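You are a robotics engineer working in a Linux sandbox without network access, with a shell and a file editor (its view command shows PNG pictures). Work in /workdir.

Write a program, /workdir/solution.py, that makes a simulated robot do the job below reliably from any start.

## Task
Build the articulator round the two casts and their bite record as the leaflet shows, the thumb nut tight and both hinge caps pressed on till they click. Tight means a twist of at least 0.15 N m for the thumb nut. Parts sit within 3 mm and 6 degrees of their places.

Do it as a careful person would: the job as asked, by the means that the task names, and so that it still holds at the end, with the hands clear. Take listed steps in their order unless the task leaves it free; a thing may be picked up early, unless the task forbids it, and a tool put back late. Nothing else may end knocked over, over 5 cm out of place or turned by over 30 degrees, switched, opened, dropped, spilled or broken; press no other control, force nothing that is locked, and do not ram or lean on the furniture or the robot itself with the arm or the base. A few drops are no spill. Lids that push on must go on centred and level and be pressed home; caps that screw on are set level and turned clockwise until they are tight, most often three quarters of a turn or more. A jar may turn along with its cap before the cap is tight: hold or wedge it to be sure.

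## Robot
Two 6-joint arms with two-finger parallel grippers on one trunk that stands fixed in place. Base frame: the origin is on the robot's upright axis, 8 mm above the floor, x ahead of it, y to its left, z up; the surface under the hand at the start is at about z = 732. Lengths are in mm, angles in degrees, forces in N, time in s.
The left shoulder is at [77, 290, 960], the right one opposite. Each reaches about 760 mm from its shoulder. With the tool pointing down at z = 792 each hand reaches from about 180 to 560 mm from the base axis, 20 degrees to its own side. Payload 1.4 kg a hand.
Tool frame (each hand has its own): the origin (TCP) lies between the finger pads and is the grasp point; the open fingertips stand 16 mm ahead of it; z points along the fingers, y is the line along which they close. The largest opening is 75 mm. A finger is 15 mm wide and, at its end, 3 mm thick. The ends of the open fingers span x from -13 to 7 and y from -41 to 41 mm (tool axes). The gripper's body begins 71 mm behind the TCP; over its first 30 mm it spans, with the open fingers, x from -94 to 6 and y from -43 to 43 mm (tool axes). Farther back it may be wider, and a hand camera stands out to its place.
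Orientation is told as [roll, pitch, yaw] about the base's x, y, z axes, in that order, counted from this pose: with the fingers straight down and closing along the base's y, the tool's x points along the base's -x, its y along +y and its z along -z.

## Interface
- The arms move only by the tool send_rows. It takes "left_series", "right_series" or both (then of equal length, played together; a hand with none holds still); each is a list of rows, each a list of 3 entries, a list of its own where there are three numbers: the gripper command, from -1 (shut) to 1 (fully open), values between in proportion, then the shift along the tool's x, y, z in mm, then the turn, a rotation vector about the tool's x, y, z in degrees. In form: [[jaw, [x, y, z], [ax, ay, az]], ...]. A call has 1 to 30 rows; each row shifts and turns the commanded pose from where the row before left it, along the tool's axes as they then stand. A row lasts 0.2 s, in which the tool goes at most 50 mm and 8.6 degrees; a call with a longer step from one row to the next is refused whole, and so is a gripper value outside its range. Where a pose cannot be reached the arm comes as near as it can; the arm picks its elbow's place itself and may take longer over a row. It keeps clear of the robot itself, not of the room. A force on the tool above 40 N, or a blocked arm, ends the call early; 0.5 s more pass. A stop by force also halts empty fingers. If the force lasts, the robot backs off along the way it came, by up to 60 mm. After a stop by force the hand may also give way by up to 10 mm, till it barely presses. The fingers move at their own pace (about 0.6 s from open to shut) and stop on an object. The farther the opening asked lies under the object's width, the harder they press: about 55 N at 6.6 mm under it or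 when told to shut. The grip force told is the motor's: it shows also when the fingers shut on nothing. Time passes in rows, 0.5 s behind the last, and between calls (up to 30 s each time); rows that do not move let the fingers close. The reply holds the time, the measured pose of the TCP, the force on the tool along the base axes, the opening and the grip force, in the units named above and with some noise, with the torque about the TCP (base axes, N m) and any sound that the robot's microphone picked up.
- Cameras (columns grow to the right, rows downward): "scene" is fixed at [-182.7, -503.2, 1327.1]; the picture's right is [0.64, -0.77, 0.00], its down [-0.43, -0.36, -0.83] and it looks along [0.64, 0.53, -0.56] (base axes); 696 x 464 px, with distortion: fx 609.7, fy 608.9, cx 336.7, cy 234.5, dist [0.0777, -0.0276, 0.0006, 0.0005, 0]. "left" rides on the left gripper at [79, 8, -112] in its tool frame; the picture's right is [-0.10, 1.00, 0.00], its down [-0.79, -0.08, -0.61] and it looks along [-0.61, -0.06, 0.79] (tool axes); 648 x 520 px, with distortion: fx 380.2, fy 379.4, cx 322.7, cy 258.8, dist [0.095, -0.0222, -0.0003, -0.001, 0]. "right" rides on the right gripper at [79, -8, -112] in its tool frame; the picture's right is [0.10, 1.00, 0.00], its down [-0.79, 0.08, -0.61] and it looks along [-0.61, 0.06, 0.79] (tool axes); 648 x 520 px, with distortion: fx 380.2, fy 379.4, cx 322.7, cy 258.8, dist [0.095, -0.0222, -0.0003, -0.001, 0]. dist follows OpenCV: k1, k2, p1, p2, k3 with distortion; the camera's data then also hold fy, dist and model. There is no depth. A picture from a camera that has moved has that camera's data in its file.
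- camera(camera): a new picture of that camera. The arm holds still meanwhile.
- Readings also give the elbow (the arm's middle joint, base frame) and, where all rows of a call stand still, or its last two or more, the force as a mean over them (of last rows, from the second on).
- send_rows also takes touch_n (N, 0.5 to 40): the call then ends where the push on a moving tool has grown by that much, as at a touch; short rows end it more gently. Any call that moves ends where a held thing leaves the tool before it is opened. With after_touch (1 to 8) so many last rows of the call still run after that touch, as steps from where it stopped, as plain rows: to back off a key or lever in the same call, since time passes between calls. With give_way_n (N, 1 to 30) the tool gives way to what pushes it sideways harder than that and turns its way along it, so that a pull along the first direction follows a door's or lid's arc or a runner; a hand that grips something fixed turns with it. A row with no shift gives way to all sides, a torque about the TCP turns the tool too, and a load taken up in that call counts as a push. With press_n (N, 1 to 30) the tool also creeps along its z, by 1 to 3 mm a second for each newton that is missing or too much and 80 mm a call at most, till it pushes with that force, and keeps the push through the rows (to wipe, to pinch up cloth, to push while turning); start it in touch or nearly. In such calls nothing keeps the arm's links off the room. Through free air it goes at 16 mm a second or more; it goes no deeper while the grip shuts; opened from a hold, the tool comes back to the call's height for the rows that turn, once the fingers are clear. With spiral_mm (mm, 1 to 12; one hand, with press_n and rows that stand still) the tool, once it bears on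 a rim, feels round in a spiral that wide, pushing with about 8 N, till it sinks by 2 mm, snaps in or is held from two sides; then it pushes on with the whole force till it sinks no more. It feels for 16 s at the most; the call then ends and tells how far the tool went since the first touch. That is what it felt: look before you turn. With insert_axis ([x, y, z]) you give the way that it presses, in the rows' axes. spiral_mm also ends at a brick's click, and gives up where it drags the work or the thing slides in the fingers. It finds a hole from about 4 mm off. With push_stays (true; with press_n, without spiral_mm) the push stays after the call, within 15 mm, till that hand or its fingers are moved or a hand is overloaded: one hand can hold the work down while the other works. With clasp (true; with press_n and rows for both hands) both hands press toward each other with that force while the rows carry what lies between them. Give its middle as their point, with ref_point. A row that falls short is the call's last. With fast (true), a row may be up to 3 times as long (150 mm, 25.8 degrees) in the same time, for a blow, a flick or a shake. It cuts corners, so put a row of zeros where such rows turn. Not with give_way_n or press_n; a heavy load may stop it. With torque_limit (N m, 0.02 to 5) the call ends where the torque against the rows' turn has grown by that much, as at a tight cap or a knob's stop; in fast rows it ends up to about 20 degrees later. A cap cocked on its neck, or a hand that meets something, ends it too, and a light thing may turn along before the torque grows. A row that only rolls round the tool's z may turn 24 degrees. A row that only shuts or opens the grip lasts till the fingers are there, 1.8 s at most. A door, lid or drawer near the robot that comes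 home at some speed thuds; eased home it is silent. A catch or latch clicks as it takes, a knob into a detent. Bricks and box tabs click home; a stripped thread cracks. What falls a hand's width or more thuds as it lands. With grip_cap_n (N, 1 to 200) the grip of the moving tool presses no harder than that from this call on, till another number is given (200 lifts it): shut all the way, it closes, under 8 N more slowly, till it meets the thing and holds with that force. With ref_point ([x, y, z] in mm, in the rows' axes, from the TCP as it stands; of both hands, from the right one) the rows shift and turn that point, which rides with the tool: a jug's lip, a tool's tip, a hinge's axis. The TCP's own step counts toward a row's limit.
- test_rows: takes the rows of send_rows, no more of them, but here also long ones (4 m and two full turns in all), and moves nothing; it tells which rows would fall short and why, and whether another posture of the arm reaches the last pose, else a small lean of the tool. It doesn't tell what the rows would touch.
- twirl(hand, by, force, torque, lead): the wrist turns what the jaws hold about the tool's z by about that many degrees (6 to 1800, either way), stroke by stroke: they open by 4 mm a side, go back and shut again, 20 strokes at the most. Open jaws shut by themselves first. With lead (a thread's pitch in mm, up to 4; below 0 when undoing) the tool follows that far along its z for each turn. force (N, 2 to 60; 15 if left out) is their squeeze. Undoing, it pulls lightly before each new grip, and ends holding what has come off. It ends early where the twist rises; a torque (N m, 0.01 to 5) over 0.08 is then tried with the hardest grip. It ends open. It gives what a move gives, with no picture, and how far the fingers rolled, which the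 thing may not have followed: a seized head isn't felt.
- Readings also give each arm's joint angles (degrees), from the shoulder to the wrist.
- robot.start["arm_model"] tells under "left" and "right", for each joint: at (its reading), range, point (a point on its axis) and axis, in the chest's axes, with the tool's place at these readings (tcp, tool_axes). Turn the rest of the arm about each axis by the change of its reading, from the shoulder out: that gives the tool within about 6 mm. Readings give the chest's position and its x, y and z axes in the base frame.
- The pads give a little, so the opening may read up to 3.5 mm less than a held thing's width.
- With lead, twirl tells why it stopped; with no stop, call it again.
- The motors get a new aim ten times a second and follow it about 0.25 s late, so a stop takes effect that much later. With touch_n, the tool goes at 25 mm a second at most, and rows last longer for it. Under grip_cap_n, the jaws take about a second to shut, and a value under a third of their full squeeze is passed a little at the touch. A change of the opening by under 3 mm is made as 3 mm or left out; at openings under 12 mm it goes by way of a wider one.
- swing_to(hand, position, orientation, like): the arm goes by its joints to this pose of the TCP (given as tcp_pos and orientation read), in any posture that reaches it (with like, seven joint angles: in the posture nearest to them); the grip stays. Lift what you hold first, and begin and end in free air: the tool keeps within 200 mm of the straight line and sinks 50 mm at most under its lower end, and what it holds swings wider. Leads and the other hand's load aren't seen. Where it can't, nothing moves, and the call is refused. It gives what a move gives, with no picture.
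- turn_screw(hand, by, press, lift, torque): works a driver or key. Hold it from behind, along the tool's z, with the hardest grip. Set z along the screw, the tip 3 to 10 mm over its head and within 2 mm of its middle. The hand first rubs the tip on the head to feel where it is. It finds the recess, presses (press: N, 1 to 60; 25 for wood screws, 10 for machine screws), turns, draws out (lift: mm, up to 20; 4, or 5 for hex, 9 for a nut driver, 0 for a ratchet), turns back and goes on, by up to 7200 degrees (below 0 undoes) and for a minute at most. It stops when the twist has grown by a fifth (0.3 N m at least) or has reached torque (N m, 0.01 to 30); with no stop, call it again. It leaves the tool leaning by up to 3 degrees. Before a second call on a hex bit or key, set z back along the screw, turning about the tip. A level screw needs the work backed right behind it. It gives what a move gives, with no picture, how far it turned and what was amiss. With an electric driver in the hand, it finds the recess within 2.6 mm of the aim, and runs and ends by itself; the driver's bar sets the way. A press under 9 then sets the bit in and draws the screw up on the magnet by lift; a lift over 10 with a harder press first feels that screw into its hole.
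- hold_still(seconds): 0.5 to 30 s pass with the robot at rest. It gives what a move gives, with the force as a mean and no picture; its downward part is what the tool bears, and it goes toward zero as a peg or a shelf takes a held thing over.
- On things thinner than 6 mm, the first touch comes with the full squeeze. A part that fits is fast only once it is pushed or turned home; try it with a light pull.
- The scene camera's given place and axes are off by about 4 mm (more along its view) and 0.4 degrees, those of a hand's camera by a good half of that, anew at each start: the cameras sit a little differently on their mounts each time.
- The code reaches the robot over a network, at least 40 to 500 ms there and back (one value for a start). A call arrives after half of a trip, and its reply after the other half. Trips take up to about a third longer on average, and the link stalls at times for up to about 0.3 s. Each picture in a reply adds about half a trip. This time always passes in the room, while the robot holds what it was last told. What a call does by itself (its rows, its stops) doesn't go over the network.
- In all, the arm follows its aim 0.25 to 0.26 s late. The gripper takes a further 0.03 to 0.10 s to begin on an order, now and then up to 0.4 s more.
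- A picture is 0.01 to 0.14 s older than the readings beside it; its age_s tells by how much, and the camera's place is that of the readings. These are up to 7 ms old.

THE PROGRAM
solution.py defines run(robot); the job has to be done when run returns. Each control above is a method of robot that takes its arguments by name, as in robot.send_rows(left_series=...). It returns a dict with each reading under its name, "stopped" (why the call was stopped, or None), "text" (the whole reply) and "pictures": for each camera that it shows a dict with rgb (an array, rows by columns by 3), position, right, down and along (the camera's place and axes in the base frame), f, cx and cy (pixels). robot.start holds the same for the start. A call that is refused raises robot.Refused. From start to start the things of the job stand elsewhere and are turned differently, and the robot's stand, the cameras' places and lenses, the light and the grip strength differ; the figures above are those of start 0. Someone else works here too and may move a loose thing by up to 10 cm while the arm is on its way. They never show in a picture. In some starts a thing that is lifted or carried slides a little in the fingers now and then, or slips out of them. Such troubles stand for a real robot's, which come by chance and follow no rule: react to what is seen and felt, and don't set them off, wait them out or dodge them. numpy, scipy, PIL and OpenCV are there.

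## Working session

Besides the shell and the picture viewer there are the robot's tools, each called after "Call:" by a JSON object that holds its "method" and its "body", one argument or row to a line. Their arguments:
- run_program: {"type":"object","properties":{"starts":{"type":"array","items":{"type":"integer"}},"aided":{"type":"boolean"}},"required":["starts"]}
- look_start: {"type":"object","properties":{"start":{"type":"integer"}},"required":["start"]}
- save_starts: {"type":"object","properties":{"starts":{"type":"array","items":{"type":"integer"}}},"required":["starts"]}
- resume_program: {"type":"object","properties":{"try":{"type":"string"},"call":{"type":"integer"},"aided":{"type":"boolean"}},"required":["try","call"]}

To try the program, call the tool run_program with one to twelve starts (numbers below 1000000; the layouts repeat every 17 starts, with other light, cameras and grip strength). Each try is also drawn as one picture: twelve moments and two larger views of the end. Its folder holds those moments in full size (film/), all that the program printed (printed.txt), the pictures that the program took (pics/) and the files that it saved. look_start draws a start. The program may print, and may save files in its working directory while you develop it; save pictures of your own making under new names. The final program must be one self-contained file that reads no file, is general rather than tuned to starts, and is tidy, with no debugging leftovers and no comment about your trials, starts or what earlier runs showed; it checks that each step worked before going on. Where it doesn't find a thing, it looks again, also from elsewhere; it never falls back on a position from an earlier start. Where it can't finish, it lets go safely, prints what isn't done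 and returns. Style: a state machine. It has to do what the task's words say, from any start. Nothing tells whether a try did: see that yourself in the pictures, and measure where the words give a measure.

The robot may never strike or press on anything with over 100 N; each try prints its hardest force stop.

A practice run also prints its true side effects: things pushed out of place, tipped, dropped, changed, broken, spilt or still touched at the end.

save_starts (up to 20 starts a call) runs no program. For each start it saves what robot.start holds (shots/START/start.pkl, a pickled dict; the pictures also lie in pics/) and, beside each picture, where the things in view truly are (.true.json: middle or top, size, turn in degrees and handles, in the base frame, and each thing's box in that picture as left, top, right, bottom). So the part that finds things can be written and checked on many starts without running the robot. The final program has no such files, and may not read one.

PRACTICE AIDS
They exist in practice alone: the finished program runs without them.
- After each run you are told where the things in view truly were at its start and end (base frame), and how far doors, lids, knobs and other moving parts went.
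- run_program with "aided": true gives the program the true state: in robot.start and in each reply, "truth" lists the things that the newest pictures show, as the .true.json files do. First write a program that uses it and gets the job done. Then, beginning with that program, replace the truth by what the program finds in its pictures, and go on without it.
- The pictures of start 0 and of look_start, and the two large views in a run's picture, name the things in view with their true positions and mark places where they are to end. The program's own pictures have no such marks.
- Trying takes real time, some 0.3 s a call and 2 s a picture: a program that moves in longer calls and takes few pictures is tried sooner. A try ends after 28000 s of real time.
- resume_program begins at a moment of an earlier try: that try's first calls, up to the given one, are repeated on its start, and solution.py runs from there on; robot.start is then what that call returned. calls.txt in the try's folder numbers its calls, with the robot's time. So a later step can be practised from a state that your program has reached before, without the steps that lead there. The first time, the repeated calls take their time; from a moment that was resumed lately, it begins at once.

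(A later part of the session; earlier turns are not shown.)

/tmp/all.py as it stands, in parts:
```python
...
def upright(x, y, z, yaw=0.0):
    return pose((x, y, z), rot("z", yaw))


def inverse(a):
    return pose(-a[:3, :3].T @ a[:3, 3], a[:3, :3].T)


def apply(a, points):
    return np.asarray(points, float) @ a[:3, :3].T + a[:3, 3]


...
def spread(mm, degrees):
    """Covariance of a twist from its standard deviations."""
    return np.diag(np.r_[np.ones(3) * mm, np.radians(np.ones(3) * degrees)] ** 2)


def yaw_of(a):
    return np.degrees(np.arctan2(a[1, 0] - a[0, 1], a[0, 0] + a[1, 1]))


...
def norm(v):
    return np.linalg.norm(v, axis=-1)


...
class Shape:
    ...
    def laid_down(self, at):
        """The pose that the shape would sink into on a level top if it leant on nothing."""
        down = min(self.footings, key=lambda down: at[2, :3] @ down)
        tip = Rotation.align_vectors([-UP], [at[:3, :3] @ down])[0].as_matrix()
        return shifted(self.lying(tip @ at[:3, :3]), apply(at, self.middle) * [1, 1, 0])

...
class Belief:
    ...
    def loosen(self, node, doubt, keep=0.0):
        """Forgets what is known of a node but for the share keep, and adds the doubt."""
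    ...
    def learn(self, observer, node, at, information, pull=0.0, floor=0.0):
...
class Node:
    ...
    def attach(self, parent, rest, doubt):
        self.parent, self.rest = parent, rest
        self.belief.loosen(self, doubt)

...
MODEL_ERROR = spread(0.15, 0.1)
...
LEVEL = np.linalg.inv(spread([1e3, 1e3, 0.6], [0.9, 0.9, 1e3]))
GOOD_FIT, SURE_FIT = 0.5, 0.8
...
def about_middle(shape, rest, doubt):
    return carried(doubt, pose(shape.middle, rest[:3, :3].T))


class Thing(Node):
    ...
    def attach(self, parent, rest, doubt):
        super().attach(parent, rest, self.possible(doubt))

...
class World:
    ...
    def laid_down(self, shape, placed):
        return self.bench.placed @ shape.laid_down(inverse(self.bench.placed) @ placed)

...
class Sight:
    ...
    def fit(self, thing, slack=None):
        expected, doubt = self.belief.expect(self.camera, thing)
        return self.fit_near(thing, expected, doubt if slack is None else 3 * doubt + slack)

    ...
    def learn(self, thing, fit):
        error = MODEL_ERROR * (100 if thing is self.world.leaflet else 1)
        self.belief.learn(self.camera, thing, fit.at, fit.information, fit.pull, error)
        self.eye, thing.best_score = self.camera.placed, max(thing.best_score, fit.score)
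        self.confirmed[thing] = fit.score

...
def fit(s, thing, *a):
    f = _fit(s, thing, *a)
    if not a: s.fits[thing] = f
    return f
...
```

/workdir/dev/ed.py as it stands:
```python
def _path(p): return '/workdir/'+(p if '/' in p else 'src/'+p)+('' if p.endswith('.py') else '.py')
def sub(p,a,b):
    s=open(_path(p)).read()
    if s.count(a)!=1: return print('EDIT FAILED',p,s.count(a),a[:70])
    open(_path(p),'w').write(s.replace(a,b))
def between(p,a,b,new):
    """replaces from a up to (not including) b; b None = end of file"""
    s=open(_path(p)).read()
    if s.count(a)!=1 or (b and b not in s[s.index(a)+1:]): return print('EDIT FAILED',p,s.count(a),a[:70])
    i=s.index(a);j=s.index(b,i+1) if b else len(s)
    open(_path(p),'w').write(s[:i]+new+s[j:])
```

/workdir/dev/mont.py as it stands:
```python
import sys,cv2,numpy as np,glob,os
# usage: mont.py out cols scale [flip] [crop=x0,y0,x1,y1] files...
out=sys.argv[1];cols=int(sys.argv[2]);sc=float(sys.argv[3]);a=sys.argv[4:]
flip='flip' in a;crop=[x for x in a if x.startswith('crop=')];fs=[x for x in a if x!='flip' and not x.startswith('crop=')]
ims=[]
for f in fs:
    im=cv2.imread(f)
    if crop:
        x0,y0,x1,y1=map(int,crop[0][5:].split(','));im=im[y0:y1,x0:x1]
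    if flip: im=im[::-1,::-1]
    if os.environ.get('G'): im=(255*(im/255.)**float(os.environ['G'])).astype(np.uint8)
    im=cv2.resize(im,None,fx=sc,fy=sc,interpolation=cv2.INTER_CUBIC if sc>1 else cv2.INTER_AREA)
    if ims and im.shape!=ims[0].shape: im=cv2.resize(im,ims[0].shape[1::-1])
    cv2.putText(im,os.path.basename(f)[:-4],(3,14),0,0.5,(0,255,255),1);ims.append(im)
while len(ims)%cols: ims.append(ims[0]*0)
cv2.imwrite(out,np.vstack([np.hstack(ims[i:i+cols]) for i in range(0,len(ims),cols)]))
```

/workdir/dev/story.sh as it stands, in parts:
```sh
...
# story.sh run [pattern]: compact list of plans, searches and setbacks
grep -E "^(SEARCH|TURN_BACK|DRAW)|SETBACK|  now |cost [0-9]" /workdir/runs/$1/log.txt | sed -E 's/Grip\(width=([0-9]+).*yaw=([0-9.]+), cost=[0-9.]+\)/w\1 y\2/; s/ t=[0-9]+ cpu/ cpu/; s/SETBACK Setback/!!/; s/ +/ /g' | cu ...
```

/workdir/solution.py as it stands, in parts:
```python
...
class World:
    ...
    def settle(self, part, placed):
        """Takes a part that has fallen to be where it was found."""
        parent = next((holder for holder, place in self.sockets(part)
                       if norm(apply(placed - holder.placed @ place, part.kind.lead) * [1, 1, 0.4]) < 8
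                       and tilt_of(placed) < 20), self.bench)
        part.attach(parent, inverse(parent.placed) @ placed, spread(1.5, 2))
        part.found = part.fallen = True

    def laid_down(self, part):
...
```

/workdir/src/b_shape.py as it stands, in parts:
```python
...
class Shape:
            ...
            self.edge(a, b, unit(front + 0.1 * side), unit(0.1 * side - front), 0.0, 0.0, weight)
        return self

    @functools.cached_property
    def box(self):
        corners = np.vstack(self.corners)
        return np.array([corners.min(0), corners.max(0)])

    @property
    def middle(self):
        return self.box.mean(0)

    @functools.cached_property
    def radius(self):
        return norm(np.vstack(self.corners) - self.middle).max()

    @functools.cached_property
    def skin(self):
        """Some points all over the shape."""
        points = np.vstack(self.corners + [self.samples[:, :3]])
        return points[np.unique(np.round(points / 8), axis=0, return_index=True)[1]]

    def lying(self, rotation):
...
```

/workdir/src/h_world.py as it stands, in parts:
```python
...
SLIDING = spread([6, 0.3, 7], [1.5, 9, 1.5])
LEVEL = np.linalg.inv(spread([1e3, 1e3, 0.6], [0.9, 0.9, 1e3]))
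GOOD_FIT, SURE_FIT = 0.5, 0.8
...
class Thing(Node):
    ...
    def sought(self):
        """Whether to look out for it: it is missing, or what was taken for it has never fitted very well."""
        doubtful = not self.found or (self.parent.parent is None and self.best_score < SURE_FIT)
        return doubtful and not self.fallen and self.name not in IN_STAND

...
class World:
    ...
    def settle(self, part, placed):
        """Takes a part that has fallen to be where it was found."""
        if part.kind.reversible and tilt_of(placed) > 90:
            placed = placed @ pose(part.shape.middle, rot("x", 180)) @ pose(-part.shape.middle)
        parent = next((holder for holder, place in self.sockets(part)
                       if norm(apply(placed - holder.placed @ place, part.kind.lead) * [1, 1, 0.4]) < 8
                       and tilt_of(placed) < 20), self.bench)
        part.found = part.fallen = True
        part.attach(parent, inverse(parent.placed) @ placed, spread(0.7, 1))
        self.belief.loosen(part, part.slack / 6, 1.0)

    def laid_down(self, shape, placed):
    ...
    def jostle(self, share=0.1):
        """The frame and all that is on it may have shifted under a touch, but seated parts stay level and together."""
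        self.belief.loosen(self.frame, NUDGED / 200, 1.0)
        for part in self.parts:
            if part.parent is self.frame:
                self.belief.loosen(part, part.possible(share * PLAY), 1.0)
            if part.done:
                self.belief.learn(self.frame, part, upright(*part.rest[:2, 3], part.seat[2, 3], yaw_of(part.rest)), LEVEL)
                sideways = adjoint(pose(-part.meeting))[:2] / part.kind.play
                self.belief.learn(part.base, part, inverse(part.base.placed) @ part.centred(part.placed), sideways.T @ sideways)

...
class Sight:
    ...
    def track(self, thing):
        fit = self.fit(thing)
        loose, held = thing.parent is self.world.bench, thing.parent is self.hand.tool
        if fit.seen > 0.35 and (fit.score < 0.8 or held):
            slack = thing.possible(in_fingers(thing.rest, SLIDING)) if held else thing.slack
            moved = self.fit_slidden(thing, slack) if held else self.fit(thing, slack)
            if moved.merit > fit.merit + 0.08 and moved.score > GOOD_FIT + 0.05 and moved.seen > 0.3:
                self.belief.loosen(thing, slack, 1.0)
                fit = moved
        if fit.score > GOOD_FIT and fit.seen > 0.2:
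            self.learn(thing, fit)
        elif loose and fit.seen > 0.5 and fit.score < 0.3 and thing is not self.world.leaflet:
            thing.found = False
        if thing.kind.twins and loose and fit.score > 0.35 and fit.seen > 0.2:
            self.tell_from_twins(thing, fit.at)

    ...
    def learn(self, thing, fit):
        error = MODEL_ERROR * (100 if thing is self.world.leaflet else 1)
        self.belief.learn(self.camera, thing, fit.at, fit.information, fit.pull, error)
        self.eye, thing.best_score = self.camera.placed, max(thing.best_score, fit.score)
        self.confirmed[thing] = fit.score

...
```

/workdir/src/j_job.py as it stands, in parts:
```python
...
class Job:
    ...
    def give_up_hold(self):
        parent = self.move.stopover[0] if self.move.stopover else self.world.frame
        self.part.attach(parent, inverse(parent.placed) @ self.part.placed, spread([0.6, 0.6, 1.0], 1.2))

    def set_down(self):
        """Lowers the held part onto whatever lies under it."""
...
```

View /tmp/m.png

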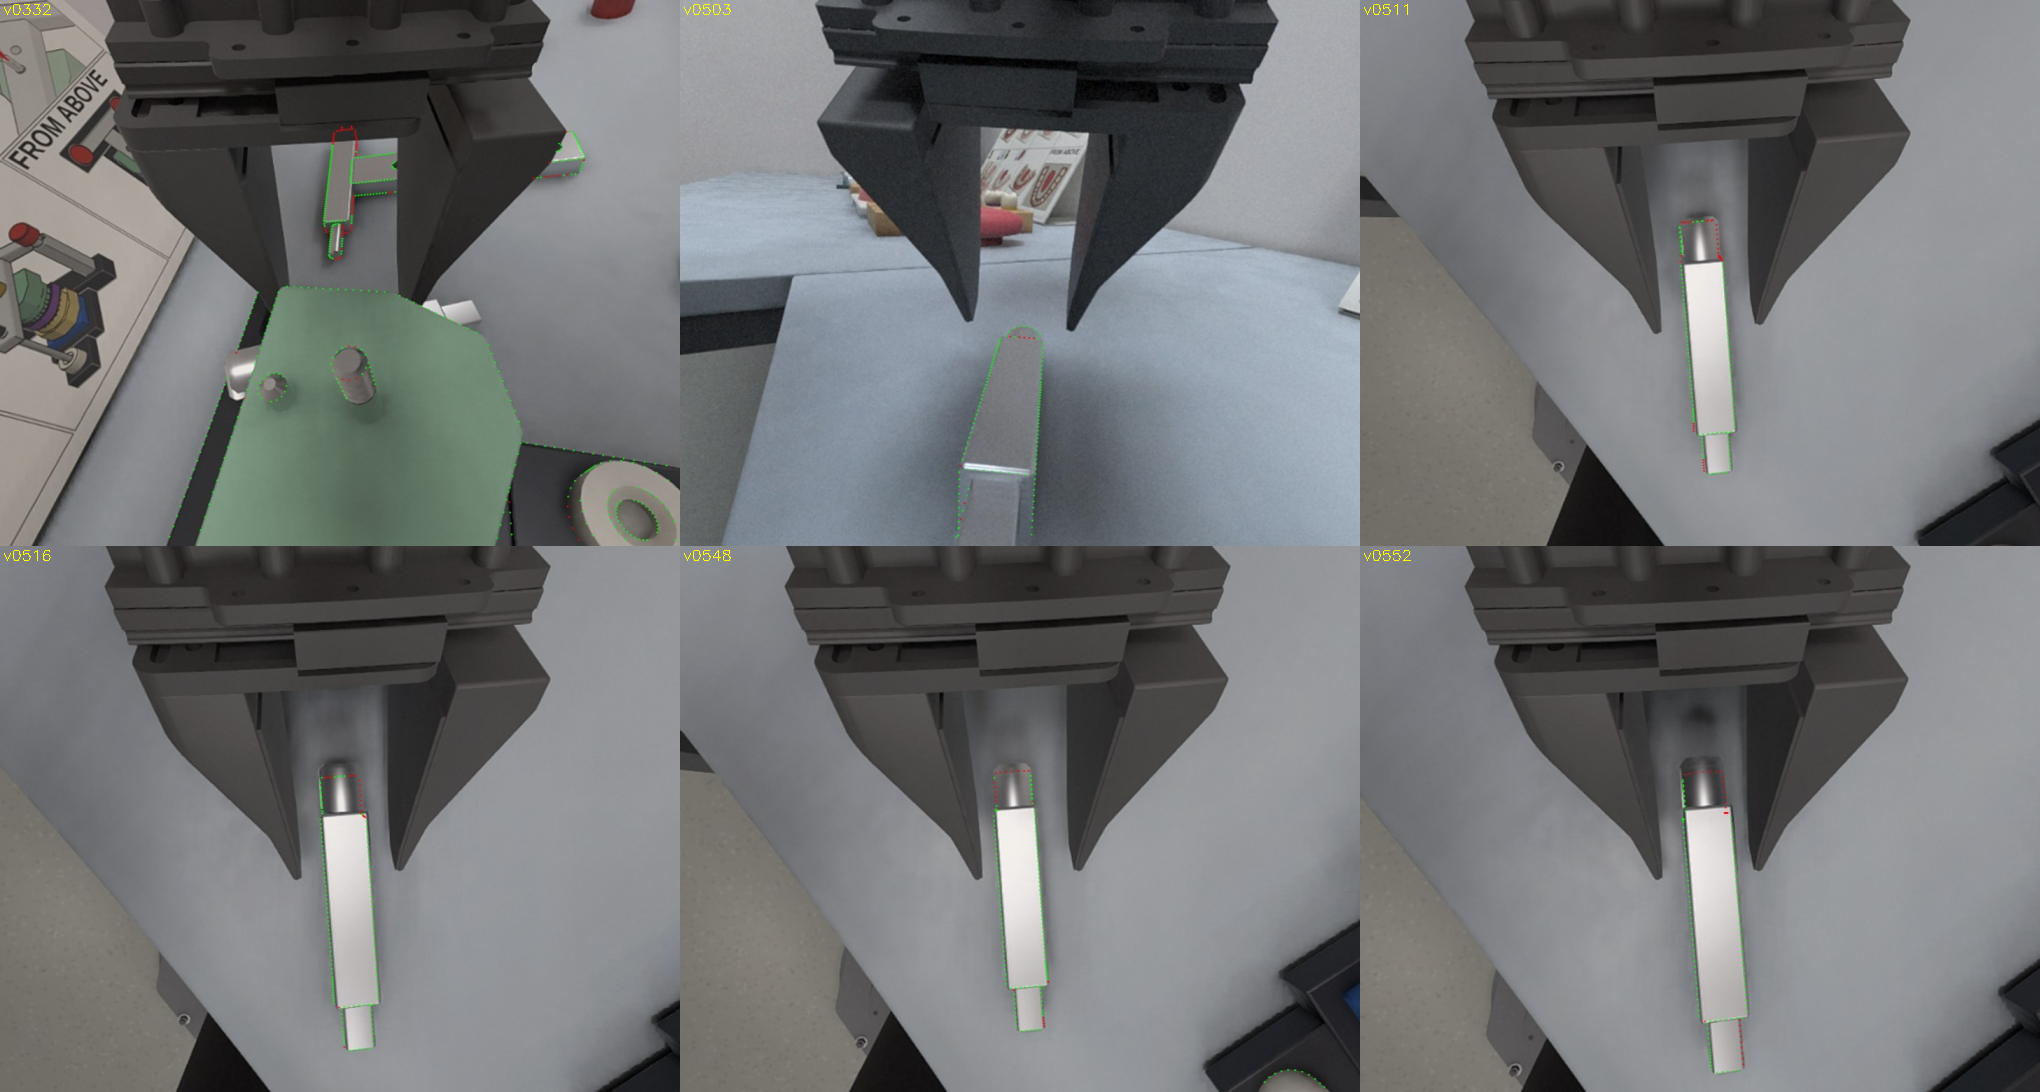

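```bash
cd /workdir && st(){ grep -nE "^(SEARCH|TURN_BACK|DRAW|GRIP |MAKE_ROOM)|SETBACK|  now |cost [0-9]|surprise $2" runs/043_start$1/log.txt | sed -E 's/Grip\(width=([0-9]+).*yaw=([0-9.]+), cost=[0-9.]+\)/w\1 y\2/; s/ t=[0-9]+ cpu=[0-9]+//; s/SETBACK Setback/!!/; s/ +/ /g' | awk "/SEARCH $2/{f=1} / $3 (left|right)/{f=0} f" | sed "s/$2//" | cut -c1-110 | tr '\n' '|'; echo; echo; }; st 52 "right post" arm; st 52 "left cap" "incisal pin"; st 55 "incisal table" "mounting plate"; st 58 "upper cast" "left post"
```

```text
688:SEARCH  #383|706: now True [ 618.66 -277.71 748.29] tilt 89|710:  right w18 y0.0 tilt 126 cost 15.0 stopover|716: surprise  [-0.03 1.56 -1.37 0.57 0.54 1.54]|717:GRIP  #403|721: surprise  [ 0.21 0.35 -0.46 0.31 -0.01 -0.17]|732: surprise  [-32.45 -0.73 1.38 -0.76 26.44 0.86]|735:TURN_BACK  #415|741: surprise  [-0.09 -0.19 -0.99 -0.22 0.01 -0.4 ]|747: surprise  [-0.02 0. -0.27 -0.05 -0. -0.04]|757: surprise  [ 0.01 -0. -0.03 -0.02 -0.01 0.04]|770: surprise  [ 4.32 -2.86 -0.38 -0.14 7.97 0.01]|776:SEARCH  #439|803: now True [357.76 -54.02 749.2 ] tilt 90|807:  right w18 y0.0 tilt 126 cost 15.4 stopover|814: surprise  [-0.7 -0.78 0.64 0.36 0.22 0.67]|815:GRIP  #461|820: surprise  [ 1.05 0.37 -0.42 -0.32 -0.35 -4.41]|828: surprise  [ 0.53 0.36 -0.17 0.32 -0.1 0.37]|836: surprise  [ 0.11 -0.3 0.1 -0.36 0.1 1.91]|840: surprise  [-0. -0.04 -0.16 0. -0.02 0.16]|857: surprise  [-0.09 0.02 -0.06 0.03 0.03 -0.05]|864: surprise  [-0.22 0.28 -0.64 0.28 0.01 -1.07]|869:  left w18 y0.0 tilt 44 cost 6.6 |877: surprise  [ 1.03 -0.91 -0.8 0.02 -0.12 -3.23]|878:GRIP  #502|882: surprise  [ 2.49 -0.03 -1.77 -0.06 1.91 -1.07]|884: !!('the hand has met something')|893: surprise  [-0.47 -2.69 0.95 0.72 -0.09 4.45]|897:  left w18 y0.0 tilt 49 cost 12.2 |903: surprise  [ 3.83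 2.5 -2.42 -0.57 -0.2 -6.04]|904:GRIP  #516|908: surprise  [ 0.96 -0.2 -0.81 0.03 -0.17 1.25]|911: !!('the hand has met something')|920: surprise  [-2.84 -3.37 2.23 0.32 -0.43 5.01]|924:  left w18 y0.0 tilt 49 cost 14.6 |930: surprise  [ 1.13 4.5 -2.22 0.06 0.13 0.44]|931:GRIP  #531|935: surprise  [ 0.66 0.01 1.41 0. -2.19 -3.87]|942: !!('the fingers do not get round it')|951: surprise  [-0.74 -0.71 -1.3 -0.21 1.6 4.05]|955:  left w18 y0.0 tilt 49 cost 16.5 |961: surprise  [-1.16 3. 0.52 0.53 -0.97 -2.54]|962:GRIP  #549|966: surprise  [-0.09 -0.42 -0.95 -0.2 3.04 -0.69]|967: !!('the hand has met something')|976: surprise  [ 0.08 -1.8 -0.22 0.62 -0.87 3.07]|980:  left w18 y0.0 tilt 54 cost 17.2 stopover|986: surprise  [ 0.83 2.68 0.22 -0.33 -0.44 0.13]|987:GRIP  #565|991: surprise  [ 0.05 0.39 -0.07 0.04 -0.02 -1.03]|1002: surprise  [-5.43 -0.21 0.27 -0.08 3.02 -0.54]|1011: surprise  [ 6.9 0.28 0.01 0.06 -1.74 0.76]|1019: surprise  [ 0.11 -0.09 0.06 -0.05 0.02 0.35]|1028: surprise  [-0.05 -0.01 0. -0.01 0.02 0.08]|1036: surprise  [ 0.36 1.39 0.15 -0.29 0.72 -0.85]|1041:  right w18 y0.0 tilt 36 cost 1.9 |1047: surprise  [-0.43 0.71 -0.53 0.14 -0.33 0.55]|1048:GRIP  #600|1053: surprise  [ 0.4 0.57 -0.36 0.06 -0.39 0.2 ]|1065: surprise  [-1.44 -0.78 0.32 -0.6 0.87 0.5 ]|1073: surprise  [-0.48 0.08 0.08 0.06 0.16 -0.14]|1078: surprise  [-0.14 0.04 0.07 0.03 -0.04 -0.08]|1098: surprise  [-0.16 0.03 0.05 0.02 0.01 0.01]|1106: surprise  [ 0.39 0.26 1.33 0.55 0.18 -0.81]|

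1848:SEARCH  #1072|1876: now True [ 517.19 -127.01 750.15] tilt 92|1880:  right w27 y0.0 tilt 114 cost 9.7 stopover|1888: surprise  [-0.89 0.27 -0.57 -1.85 -0.63 0.13]|1889:GRIP  #1097|1894: surprise  [-0.94 -0. -0.26 -0.3 -0.27 0.1 ]|1902: surprise  [-0.01 -0.04 -0.02 0.26 -0.57 -0. ]|1911: surprise  [-0.11 -0.05 0.06 -0.08 0.37 -0. ]|1916: surprise  [ 0.02 -0.03 -0.06 -0.02 -0.05 0. ]|1925: surprise  [-0.01 -0.02 0.02 -0.05 0.04 -0. ]|1933: surprise  [ 0.51 -0.51 0.3 0.24 -2.24 0.13]|1938:  right w27 y0.0 tilt 49 cost 2.8 |1945: surprise  [ 0.25 0.5 -2.23 0.57 -5.36 -0.22]|1946:GRIP  #1127|1951: surprise  [-0.4 0.4 -0.88 1.23 -5.84 -0.01]|1953: !!('the hand has met something')|1962: surprise  [ 0.9 -2.03 2.2 4.99 1.52 0.13]|1966:  left w27 y0.0 tilt 102 cost 7.4 stopover|1974: surprise  [-0.05 0.68 0.17 -6.21 6.91 -0.02]|1978:  right w27 y0.0 tilt 54 cost 3.0 |1987: surprise  [ 1.89 0.75 -1.56 -0.22 -0.67 -0.24]|1988:GRIP  #1149|1992: surprise  [-0.24 -0.52 -1.41 0.04 -2.74 -0. ]|1999: !!('the fingers do not get round it')|2008: surprise  [-0.38 -1.41 3.1 1.53 3.43 0.09]|2012:  right w27 y0.0 tilt 54 cost 6.0 |2019: surprise  [ 2.19 1.35 -1.97 -1.29 -1.15 -0.17]|2020:GRIP  #1168|2025: surprise  [-0.37 0.11 -0.28 -0.12 -0.44 -0.05]|2033: surprise  [-0.16 -0.15 -0.65 -0.94 0.75 0. ]|2041: surprise  [ 0.01 0.05 -0.03 -0.07 0.13 0. ]|2045: surprise  [ 0.02 0.06 -0.01 -0.02 0.06 -0. ]|2061: surprise  [ 0.03 0.05 -0.02 0.01 -0.01 0. ]|2066: surprise  [ 0.03 0.05 -0.01 0.02 -0. 0. ]|2073: surprise  [-0.89 1.09 -0.1 0.78 0.08 0.37]|2083: surprise  [ 0.34 0.02 0.08 -0.13 0.13 -0.47]|2094: touch left cost 0.2 lean 22 [0. 0. 0.]|2097: surprise  [ 0.11 0.72 -1.1 0.11 -0.04 -0.02]|2101: right cap right w27 y0.0 tilt 49 cost 2.4 |2109:GRIP right cap #1226|2127: !!('slip')|2133:SEARCH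 right cap #1239|2159: now True [ 459.94 -162.03 750.78] tilt 90|2163: right cap right w27 y0.0 tilt 54 cost 3.0 |2170:GRIP right cap #1265|2181: !!('the fingers do not get round it')|2194: right cap right w27 y0.0 tilt 54 cost 6.0 |2201:GRIP right cap #1283|2212: !!('the fingers do not get round it')|2225: right cap right w27 y0.0 tilt 49 cost 8.0 |2232:GRIP right cap #1301|2240: !!('stopped: stopped in row 8 (right hand): the arm was blocked (forearm on something outside); the comm|2257: right cap right w27 y0.0 tilt -54 cost 8.9 |2267:GRIP right cap #1318|2474: touch right cost 0.4 lean 32 [0. 0. 0.]|

93:SEARCH  #56|104: now True [656.84 356.61 747.43] tilt 50|108:  left w30 y0.0 tilt -90 cost 13.1 stopover|115: surprise  [ 0.45 1.77 -1.12 -0.31 -0.95 0.02]|116:GRIP  #70|119: surprise  [-0.49 -0.3 -0.05 -0.12 0.33 -0.02]|126: !!('the fingers do not get round it')|134: surprise  [-0.89 -1.03 1.45 0.66 -0.3 -0.08]|138:  left w30 y0.0 tilt 102 cost 13.6 stopover|145: surprise  [ 0.3 1.31 -0.1 -0.35 -0.89 -0.18]|146:GRIP  #88|150: surprise  [ 0.44 0.05 0.5 -0.29 -0.13 0.05]|158: surprise  [-0.34 0.41 -0.18 0.9 -0.62 -0. ]|167: surprise  [-0.15 0.03 0.12 0.12 -0.08 -0. ]|173: surprise  [-0.07 0.02 0.05 0.1 -0.05 -0. ]|183: surprise  [-0.03 0.01 0.04 0.06 -0.06 -0. ]|191: surprise  [-0.19 4.65 1.06 0.02 -1.28 -0.13]|196:  right w30 y0.0 tilt 54 cost 2.9 |204: surprise  [ 2.6 2.1 -1.43 0.83 -3.1 -0.04]|205:GRIP  #120|210: surprise  [-0.52 -0.3 0.34 -0.92 2.17 -0.17]|216: !!('the fingers do not get round it')|225: surprise  [ 1.52 -2.05 -0.73 -0.53 2.26 0.2 ]|229:  right w30 y0.0 tilt 54 cost 5.9 |236: surprise  [ 0.45 0.91 0.02 0.58 -2.28 -0.15]|237:GRIP  #138|242: surprise  [ 0.39 -0. -0.05 -0.08 -0.15 -0.12]|249: !!('the fingers do not get round it')|258: surprise  [ 1.05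 -1.64 -0.41 -0.22 1.52 0.24]|262:  left w30 y0.0 tilt 78 cost 5.8 stopover|269: surprise  [ 2.48 2.38 -1.01 -0.26 0.11 -0.28]|270:GRIP  #156|275: surprise  [ 0.29 1.15 -0.11 0.3 0.23 -0.17]|284: surprise  [ 0.03 0.08 -0.27 0.31 0.01 -0. ]|292: surprise  [ 0.01 -0.06 -0.03 0.12 0.03 -0. ]|296: surprise  [-0.01 -0.02 -0.03 0.14 0.05 0. ]|304: surprise  [ 0. -0.04 -0.03 0.08 0.01 0. ]|311: surprise  [ 0.73 -0.5 0.62 -0.57 -0.52 -0.14]|316:  left w30 y0.0 tilt 44 cost 0.8 |320: surprise  [ 0.89 0.78 1.55 -0.37 -0.1 -0.13]|321:GRIP  #185|325: surprise  [ 0.81 0.35 0.92 -0.17 -0.01 -0.11]|336: surprise  [-0.07 -0.1 0.26 0.19 0.45 0. ]|345: surprise  [ 0.02 0.06 0.01 -0. 0.04 0. ]|352: surprise  [ 0.05 -0. 0. -0.01 -0.06 -0. ]|364: surprise  [-0.03 0.01 0.01 0.07 0.15 0. ]|373: surprise  [-0.21 -0.02 -0.08 0.16 0.41 0. ]|

426:SEARCH  #230|448: now True [310.7 392.16 756.92] tilt 136|452:  left w58 y180.0 tilt 102 cost 21.6 stopover|457: surprise  [ 0.79 0.99 0.06 -0.04 -2.11 0.07]|458:GRIP  #255|463: surprise  [ 0.27 -0.2 0.27 0.18 0.13 0.3 ]|471: surprise  [ 0.2 0.01 -0.16 0.07 0.12 0.08]|479: surprise  [-0. 0.05 -0.06 0.05 -0.01 -0.05]|484: surprise  [ 0.02 0.01 -0.04 -0. -0.04 -0.03]|494: surprise  [-0.01 0. -0. -0.02 0.01 -0.02]|501: surprise  [-0.88 0.03 -0.28 -0.78 2.51 0.07]|506:  left w58 y180.0 tilt 49 cost 10.9 stopover|511: surprise  [-0.09 -0.05 -0.84 0.08 -0.88 0.56]|512:GRIP  #287|516: !!('it is not between the fingers')|521:SEARCH  #291|540: now True [427.24 353.83 760.27] tilt 89|544:  left w58 y180.0 tilt 90 cost 19.6 stopover|549: surprise  [-0.95 1.1 -0.05 -0.71 0.69 -1.14]|550:GRIP  #313|554: !!('it is not between the fingers')|559:SEARCH  #317|577: now True [426.68 353.92 759.61] tilt 90|581:  left w57 y270 tilt 90 cost 21.1 stopover|586: surprise  [ 2.74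 -0.37 -0.98 0.29 -0.75 0.02]|587:GRIP  #338|591: surprise  [-0.43 0.35 -0.03 -0.1 0.15 0.28]|602: surprise  [ 0.16 -0.15 -0.38 -1.41 -0.52 0.24]|610: surprise  [ 0.01 0.04 -0.05 -0.03 -0.02 0.06]|615: surprise  [-0. 0.02 -0.02 -0.03 0.01 0.03]|628: surprise  [-0. 0.01 -0.01 -0.02 0.01 0.01]|635: surprise  [ 2.18 1.75 11.31 13.9 -5.68 -0.29]|640:  left w57 y270 tilt 54 cost 9.4 |644: surprise  [-0.09 -0.79 -2.75 7. 1.22 -0.14]|645:GRIP  #375|646: !!('the arm does not reach there')|654: surprise  [ 0.2 1.15 1.51 -6.03 -1.3 -0.16]|658:  left w57 y270 tilt 54 cost 12.5 |663: surprise  [0.57 0.18 0.12 0.12 0.09 0.2 ]|664:GRIP  #384|667: surprise  [-0.18 -1.24 0.28 -1.34 -0.03 -0.45]|678: surprise  [-0.27 0.62 -0.42 0.92 -0. 0.77]|687: surprise  [ 0.28 -0.33 0.99 -2.47 -0.46 0.71]|695: surprise  [ 0.03 0.06 0.05 0.06 -0.02 0.05]|706: surprise  [-0.81 4.33 -3.68 10.41 1.79 -0.15]|712: surprise  [ 0.02 0.17 -0.01 -0.03 0. 0.11]|719: surprise  [ 0.9 -6.47 1.3 -11.41 -1.13 -1.26]|
```

```bash
cd /workdir; cat /tmp/bash_jobs.1000/28b2bc2ff3a7/rc /tmp/bash_jobs.1000/28b2bc2ff3a7/stdout 2>/dev/null; wc -l /tmp/g[01].txt; pgrep -af hunt2 | head; grep -n "leaning\|LYING\|fallen" src/*.py | cut -c1-170
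```

```text
  37 /tmp/g0.txt
  27 /tmp/g1.txt
  64 total
src/h_world.py:12:LYING = spread([5, 5, 0.5], [1, 1, 6])
src/h_world.py:34:        self.found = self.fallen = self.set_on = self.fastened = False
src/h_world.py:53:        steady = self.parent.parent is None and not self.leaning
src/h_world.py:57:    def leaning(self):
src/h_world.py:58:        return self.fallen and norm(apply(self.rest - self.shape.laid_down(self.rest), self.shape.skin)).max() > 2.5
src/h_world.py:68:        return doubtful and not self.fallen and self.name not in IN_STAND
src/h_world.py:126:        """Takes a part that has fallen to be where it was found."""
src/h_world.py:132:        part.found = part.fallen = True
src/hh_hunt.py:2:# Finding a part that has fallen, and may lie or lean in any way
src/hh_hunt.py:44:        for near, doubt in ((self.world.laid_down(self.shape, placed), LYING), (placed, TUMBLED)):
src/i_planner.py:209:    """The tool's pose in the part's axes, with the fingers leaning away from the camera by the tilt."""
src/j_job.py:164:        """Where the sights seem to show the part fallen, looks closer; tells whether it is there."""
src/j_job.py:585:            part.found, part.fallen = False, True
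```

```bash
cd /workdir && cat > /tmp/e1.py <<'EOF'
from ed import *
sub('h_world','''        return self.fallen and norm(apply(self.rest - self.shape.laid_down(self.rest), self.shape.skin)).max() > 2.5
''','''        return self.fallen and apply(self.rest - self.shape.laid_down(self.rest), self.shape.skin)[:, 2].max() > 3

    def lie_flat(self):
        """A fallen part that leans on nothing lies flat on the bench, whatever a picture seems to say."""
        if self.fallen and self.loose and not self.leaning:
            flat = self.shape.laid_down(self.rest)
            self.belief.learn(self.parent, self, flat, np.linalg.inv(about_middle(self.shape, flat, LEVEL / 4)))
''')
sub('h_world','''        steady = self.parent.parent is None and not self.leaning
''','''        steady = self.loose and not self.leaning
''')
sub('h_world','''    @property
    def leaning(self):''','''    @property
    def loose(self):
        """Whether it rests on the bench, rather than in the fingers or in another thing."""
        return self.parent.parent is None

    @property
    def leaning(self):''')
sub('h_world','(self.parent.parent is None and self.best_score < SURE_FIT)','(self.loose and self.best_score < SURE_FIT)')
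sub('h_world','LEVEL = np.linalg.inv(spread([1e3, 1e3, 0.6], [0.9, 0.9, 1e3]))','LEVEL = spread([1e3, 1e3, 0.6], [0.9, 0.9, 1e3])')
sub('h_world','''                self.belief.learn(self.frame, part, upright(*part.rest[:2, 3], part.seat[2, 3], yaw_of(part.rest)), LEVEL)
''','''                level = upright(*part.rest[:2, 3], part.seat[2, 3], yaw_of(part.rest))
                self.belief.learn(self.frame, part, level, np.linalg.inv(LEVEL))
''')
sub('h_world','''        loose, held = thing.parent is self.world.bench, thing.parent is self.hand.tool
''','''        held = thing.parent is self.hand.tool
''')
sub('h_world','elif loose and fit.seen','elif thing.loose and fit.seen')
sub('h_world','if thing.kind.twins and loose and','if thing.kind.twins and thing.loose and')
sub('h_world','''        error = MODEL_ERROR * (100 if thing is self.world.leaflet else 1)
        self.belief.learn(self.camera, thing, fit.at, fit.information, fit.pull, error)
''','''        error = MODEL_ERROR * (100 if thing is self.world.leaflet else 25 if thing.fallen and thing.loose else 1)
        self.belief.learn(self.camera, thing, fit.at, fit.information, fit.pull, error)
        thing.lie_flat()
''')
sub('h_world','''        part.attach(parent, inverse(parent.placed) @ placed, spread(0.7, 1))
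        self.belief.loosen(part, part.slack / 6, 1.0)
''','''        part.attach(parent, inverse(parent.placed) @ placed, spread(1.5, 2))
        part.lie_flat()
''')
sub('j_job','''spread([0.6, 0.6, 1.0], 1.2))
''','''spread([0.6, 0.6, 1.0], 1.2))
        self.part.lie_flat()
''')
EOF
dev/py /tmp/e1.py; python3 dev/mont.py /tmp/m.png 3 0.7 $(ls runs/043_start58/v0{287,29[01],313,31[67],375}.jpg runs/043_start58/v037[0-2].jpg 2>/dev/null | head -6); sed -n 508,517p runs/043_start58/log.txt | cut -c1-160
```

```text
    follow #285 l 14 [414. 359. 838.] q [-18.  52.  70.  78.  73.  -1.] err [ 0.16 -0.7   0.45 -0.49 -0.29 -0.08] load [ 0.18 -0.02 -0.36 -0.01  0.04  0.24] fr 
  look #287 p77 l 0.5s ffra 79/24, ucas 75/93, tnut 84/37
      surprise frame [-0.78  0.97 -2.56  0.28  0.37  0.44]
      surprise upper cast [-0.09 -0.05 -0.84  0.08 -0.88  0.56]
GRIP upper cast #287 t=676 cpu=101
    creep #288 [-1.6  0.4 -0.7 -0.1  1.2  0.1] -> [-0.2 -0.7 -1.9 -0.3  0.2  0.3] dq [ 0.16  0.57 -1.08  1.33  0.58  0.07] F [-2.8 -0.9 -0.7]
    follow #289 l 8 [415. 359. 784.] q [-18.  59.  70.  72.  73.  -1.] err [-0.06 -0.02 -0.17 -0.16 -1.09  0.22] load [ 0.12  0.   -0.21  0.13 -0.07  0.19] fr [
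  look #290 p78 l 0.5s !ucas 7/100
  SETBACK Setback('it is not between the fingers')
RECOVER upper cast #290 t=682 cpu=102
```

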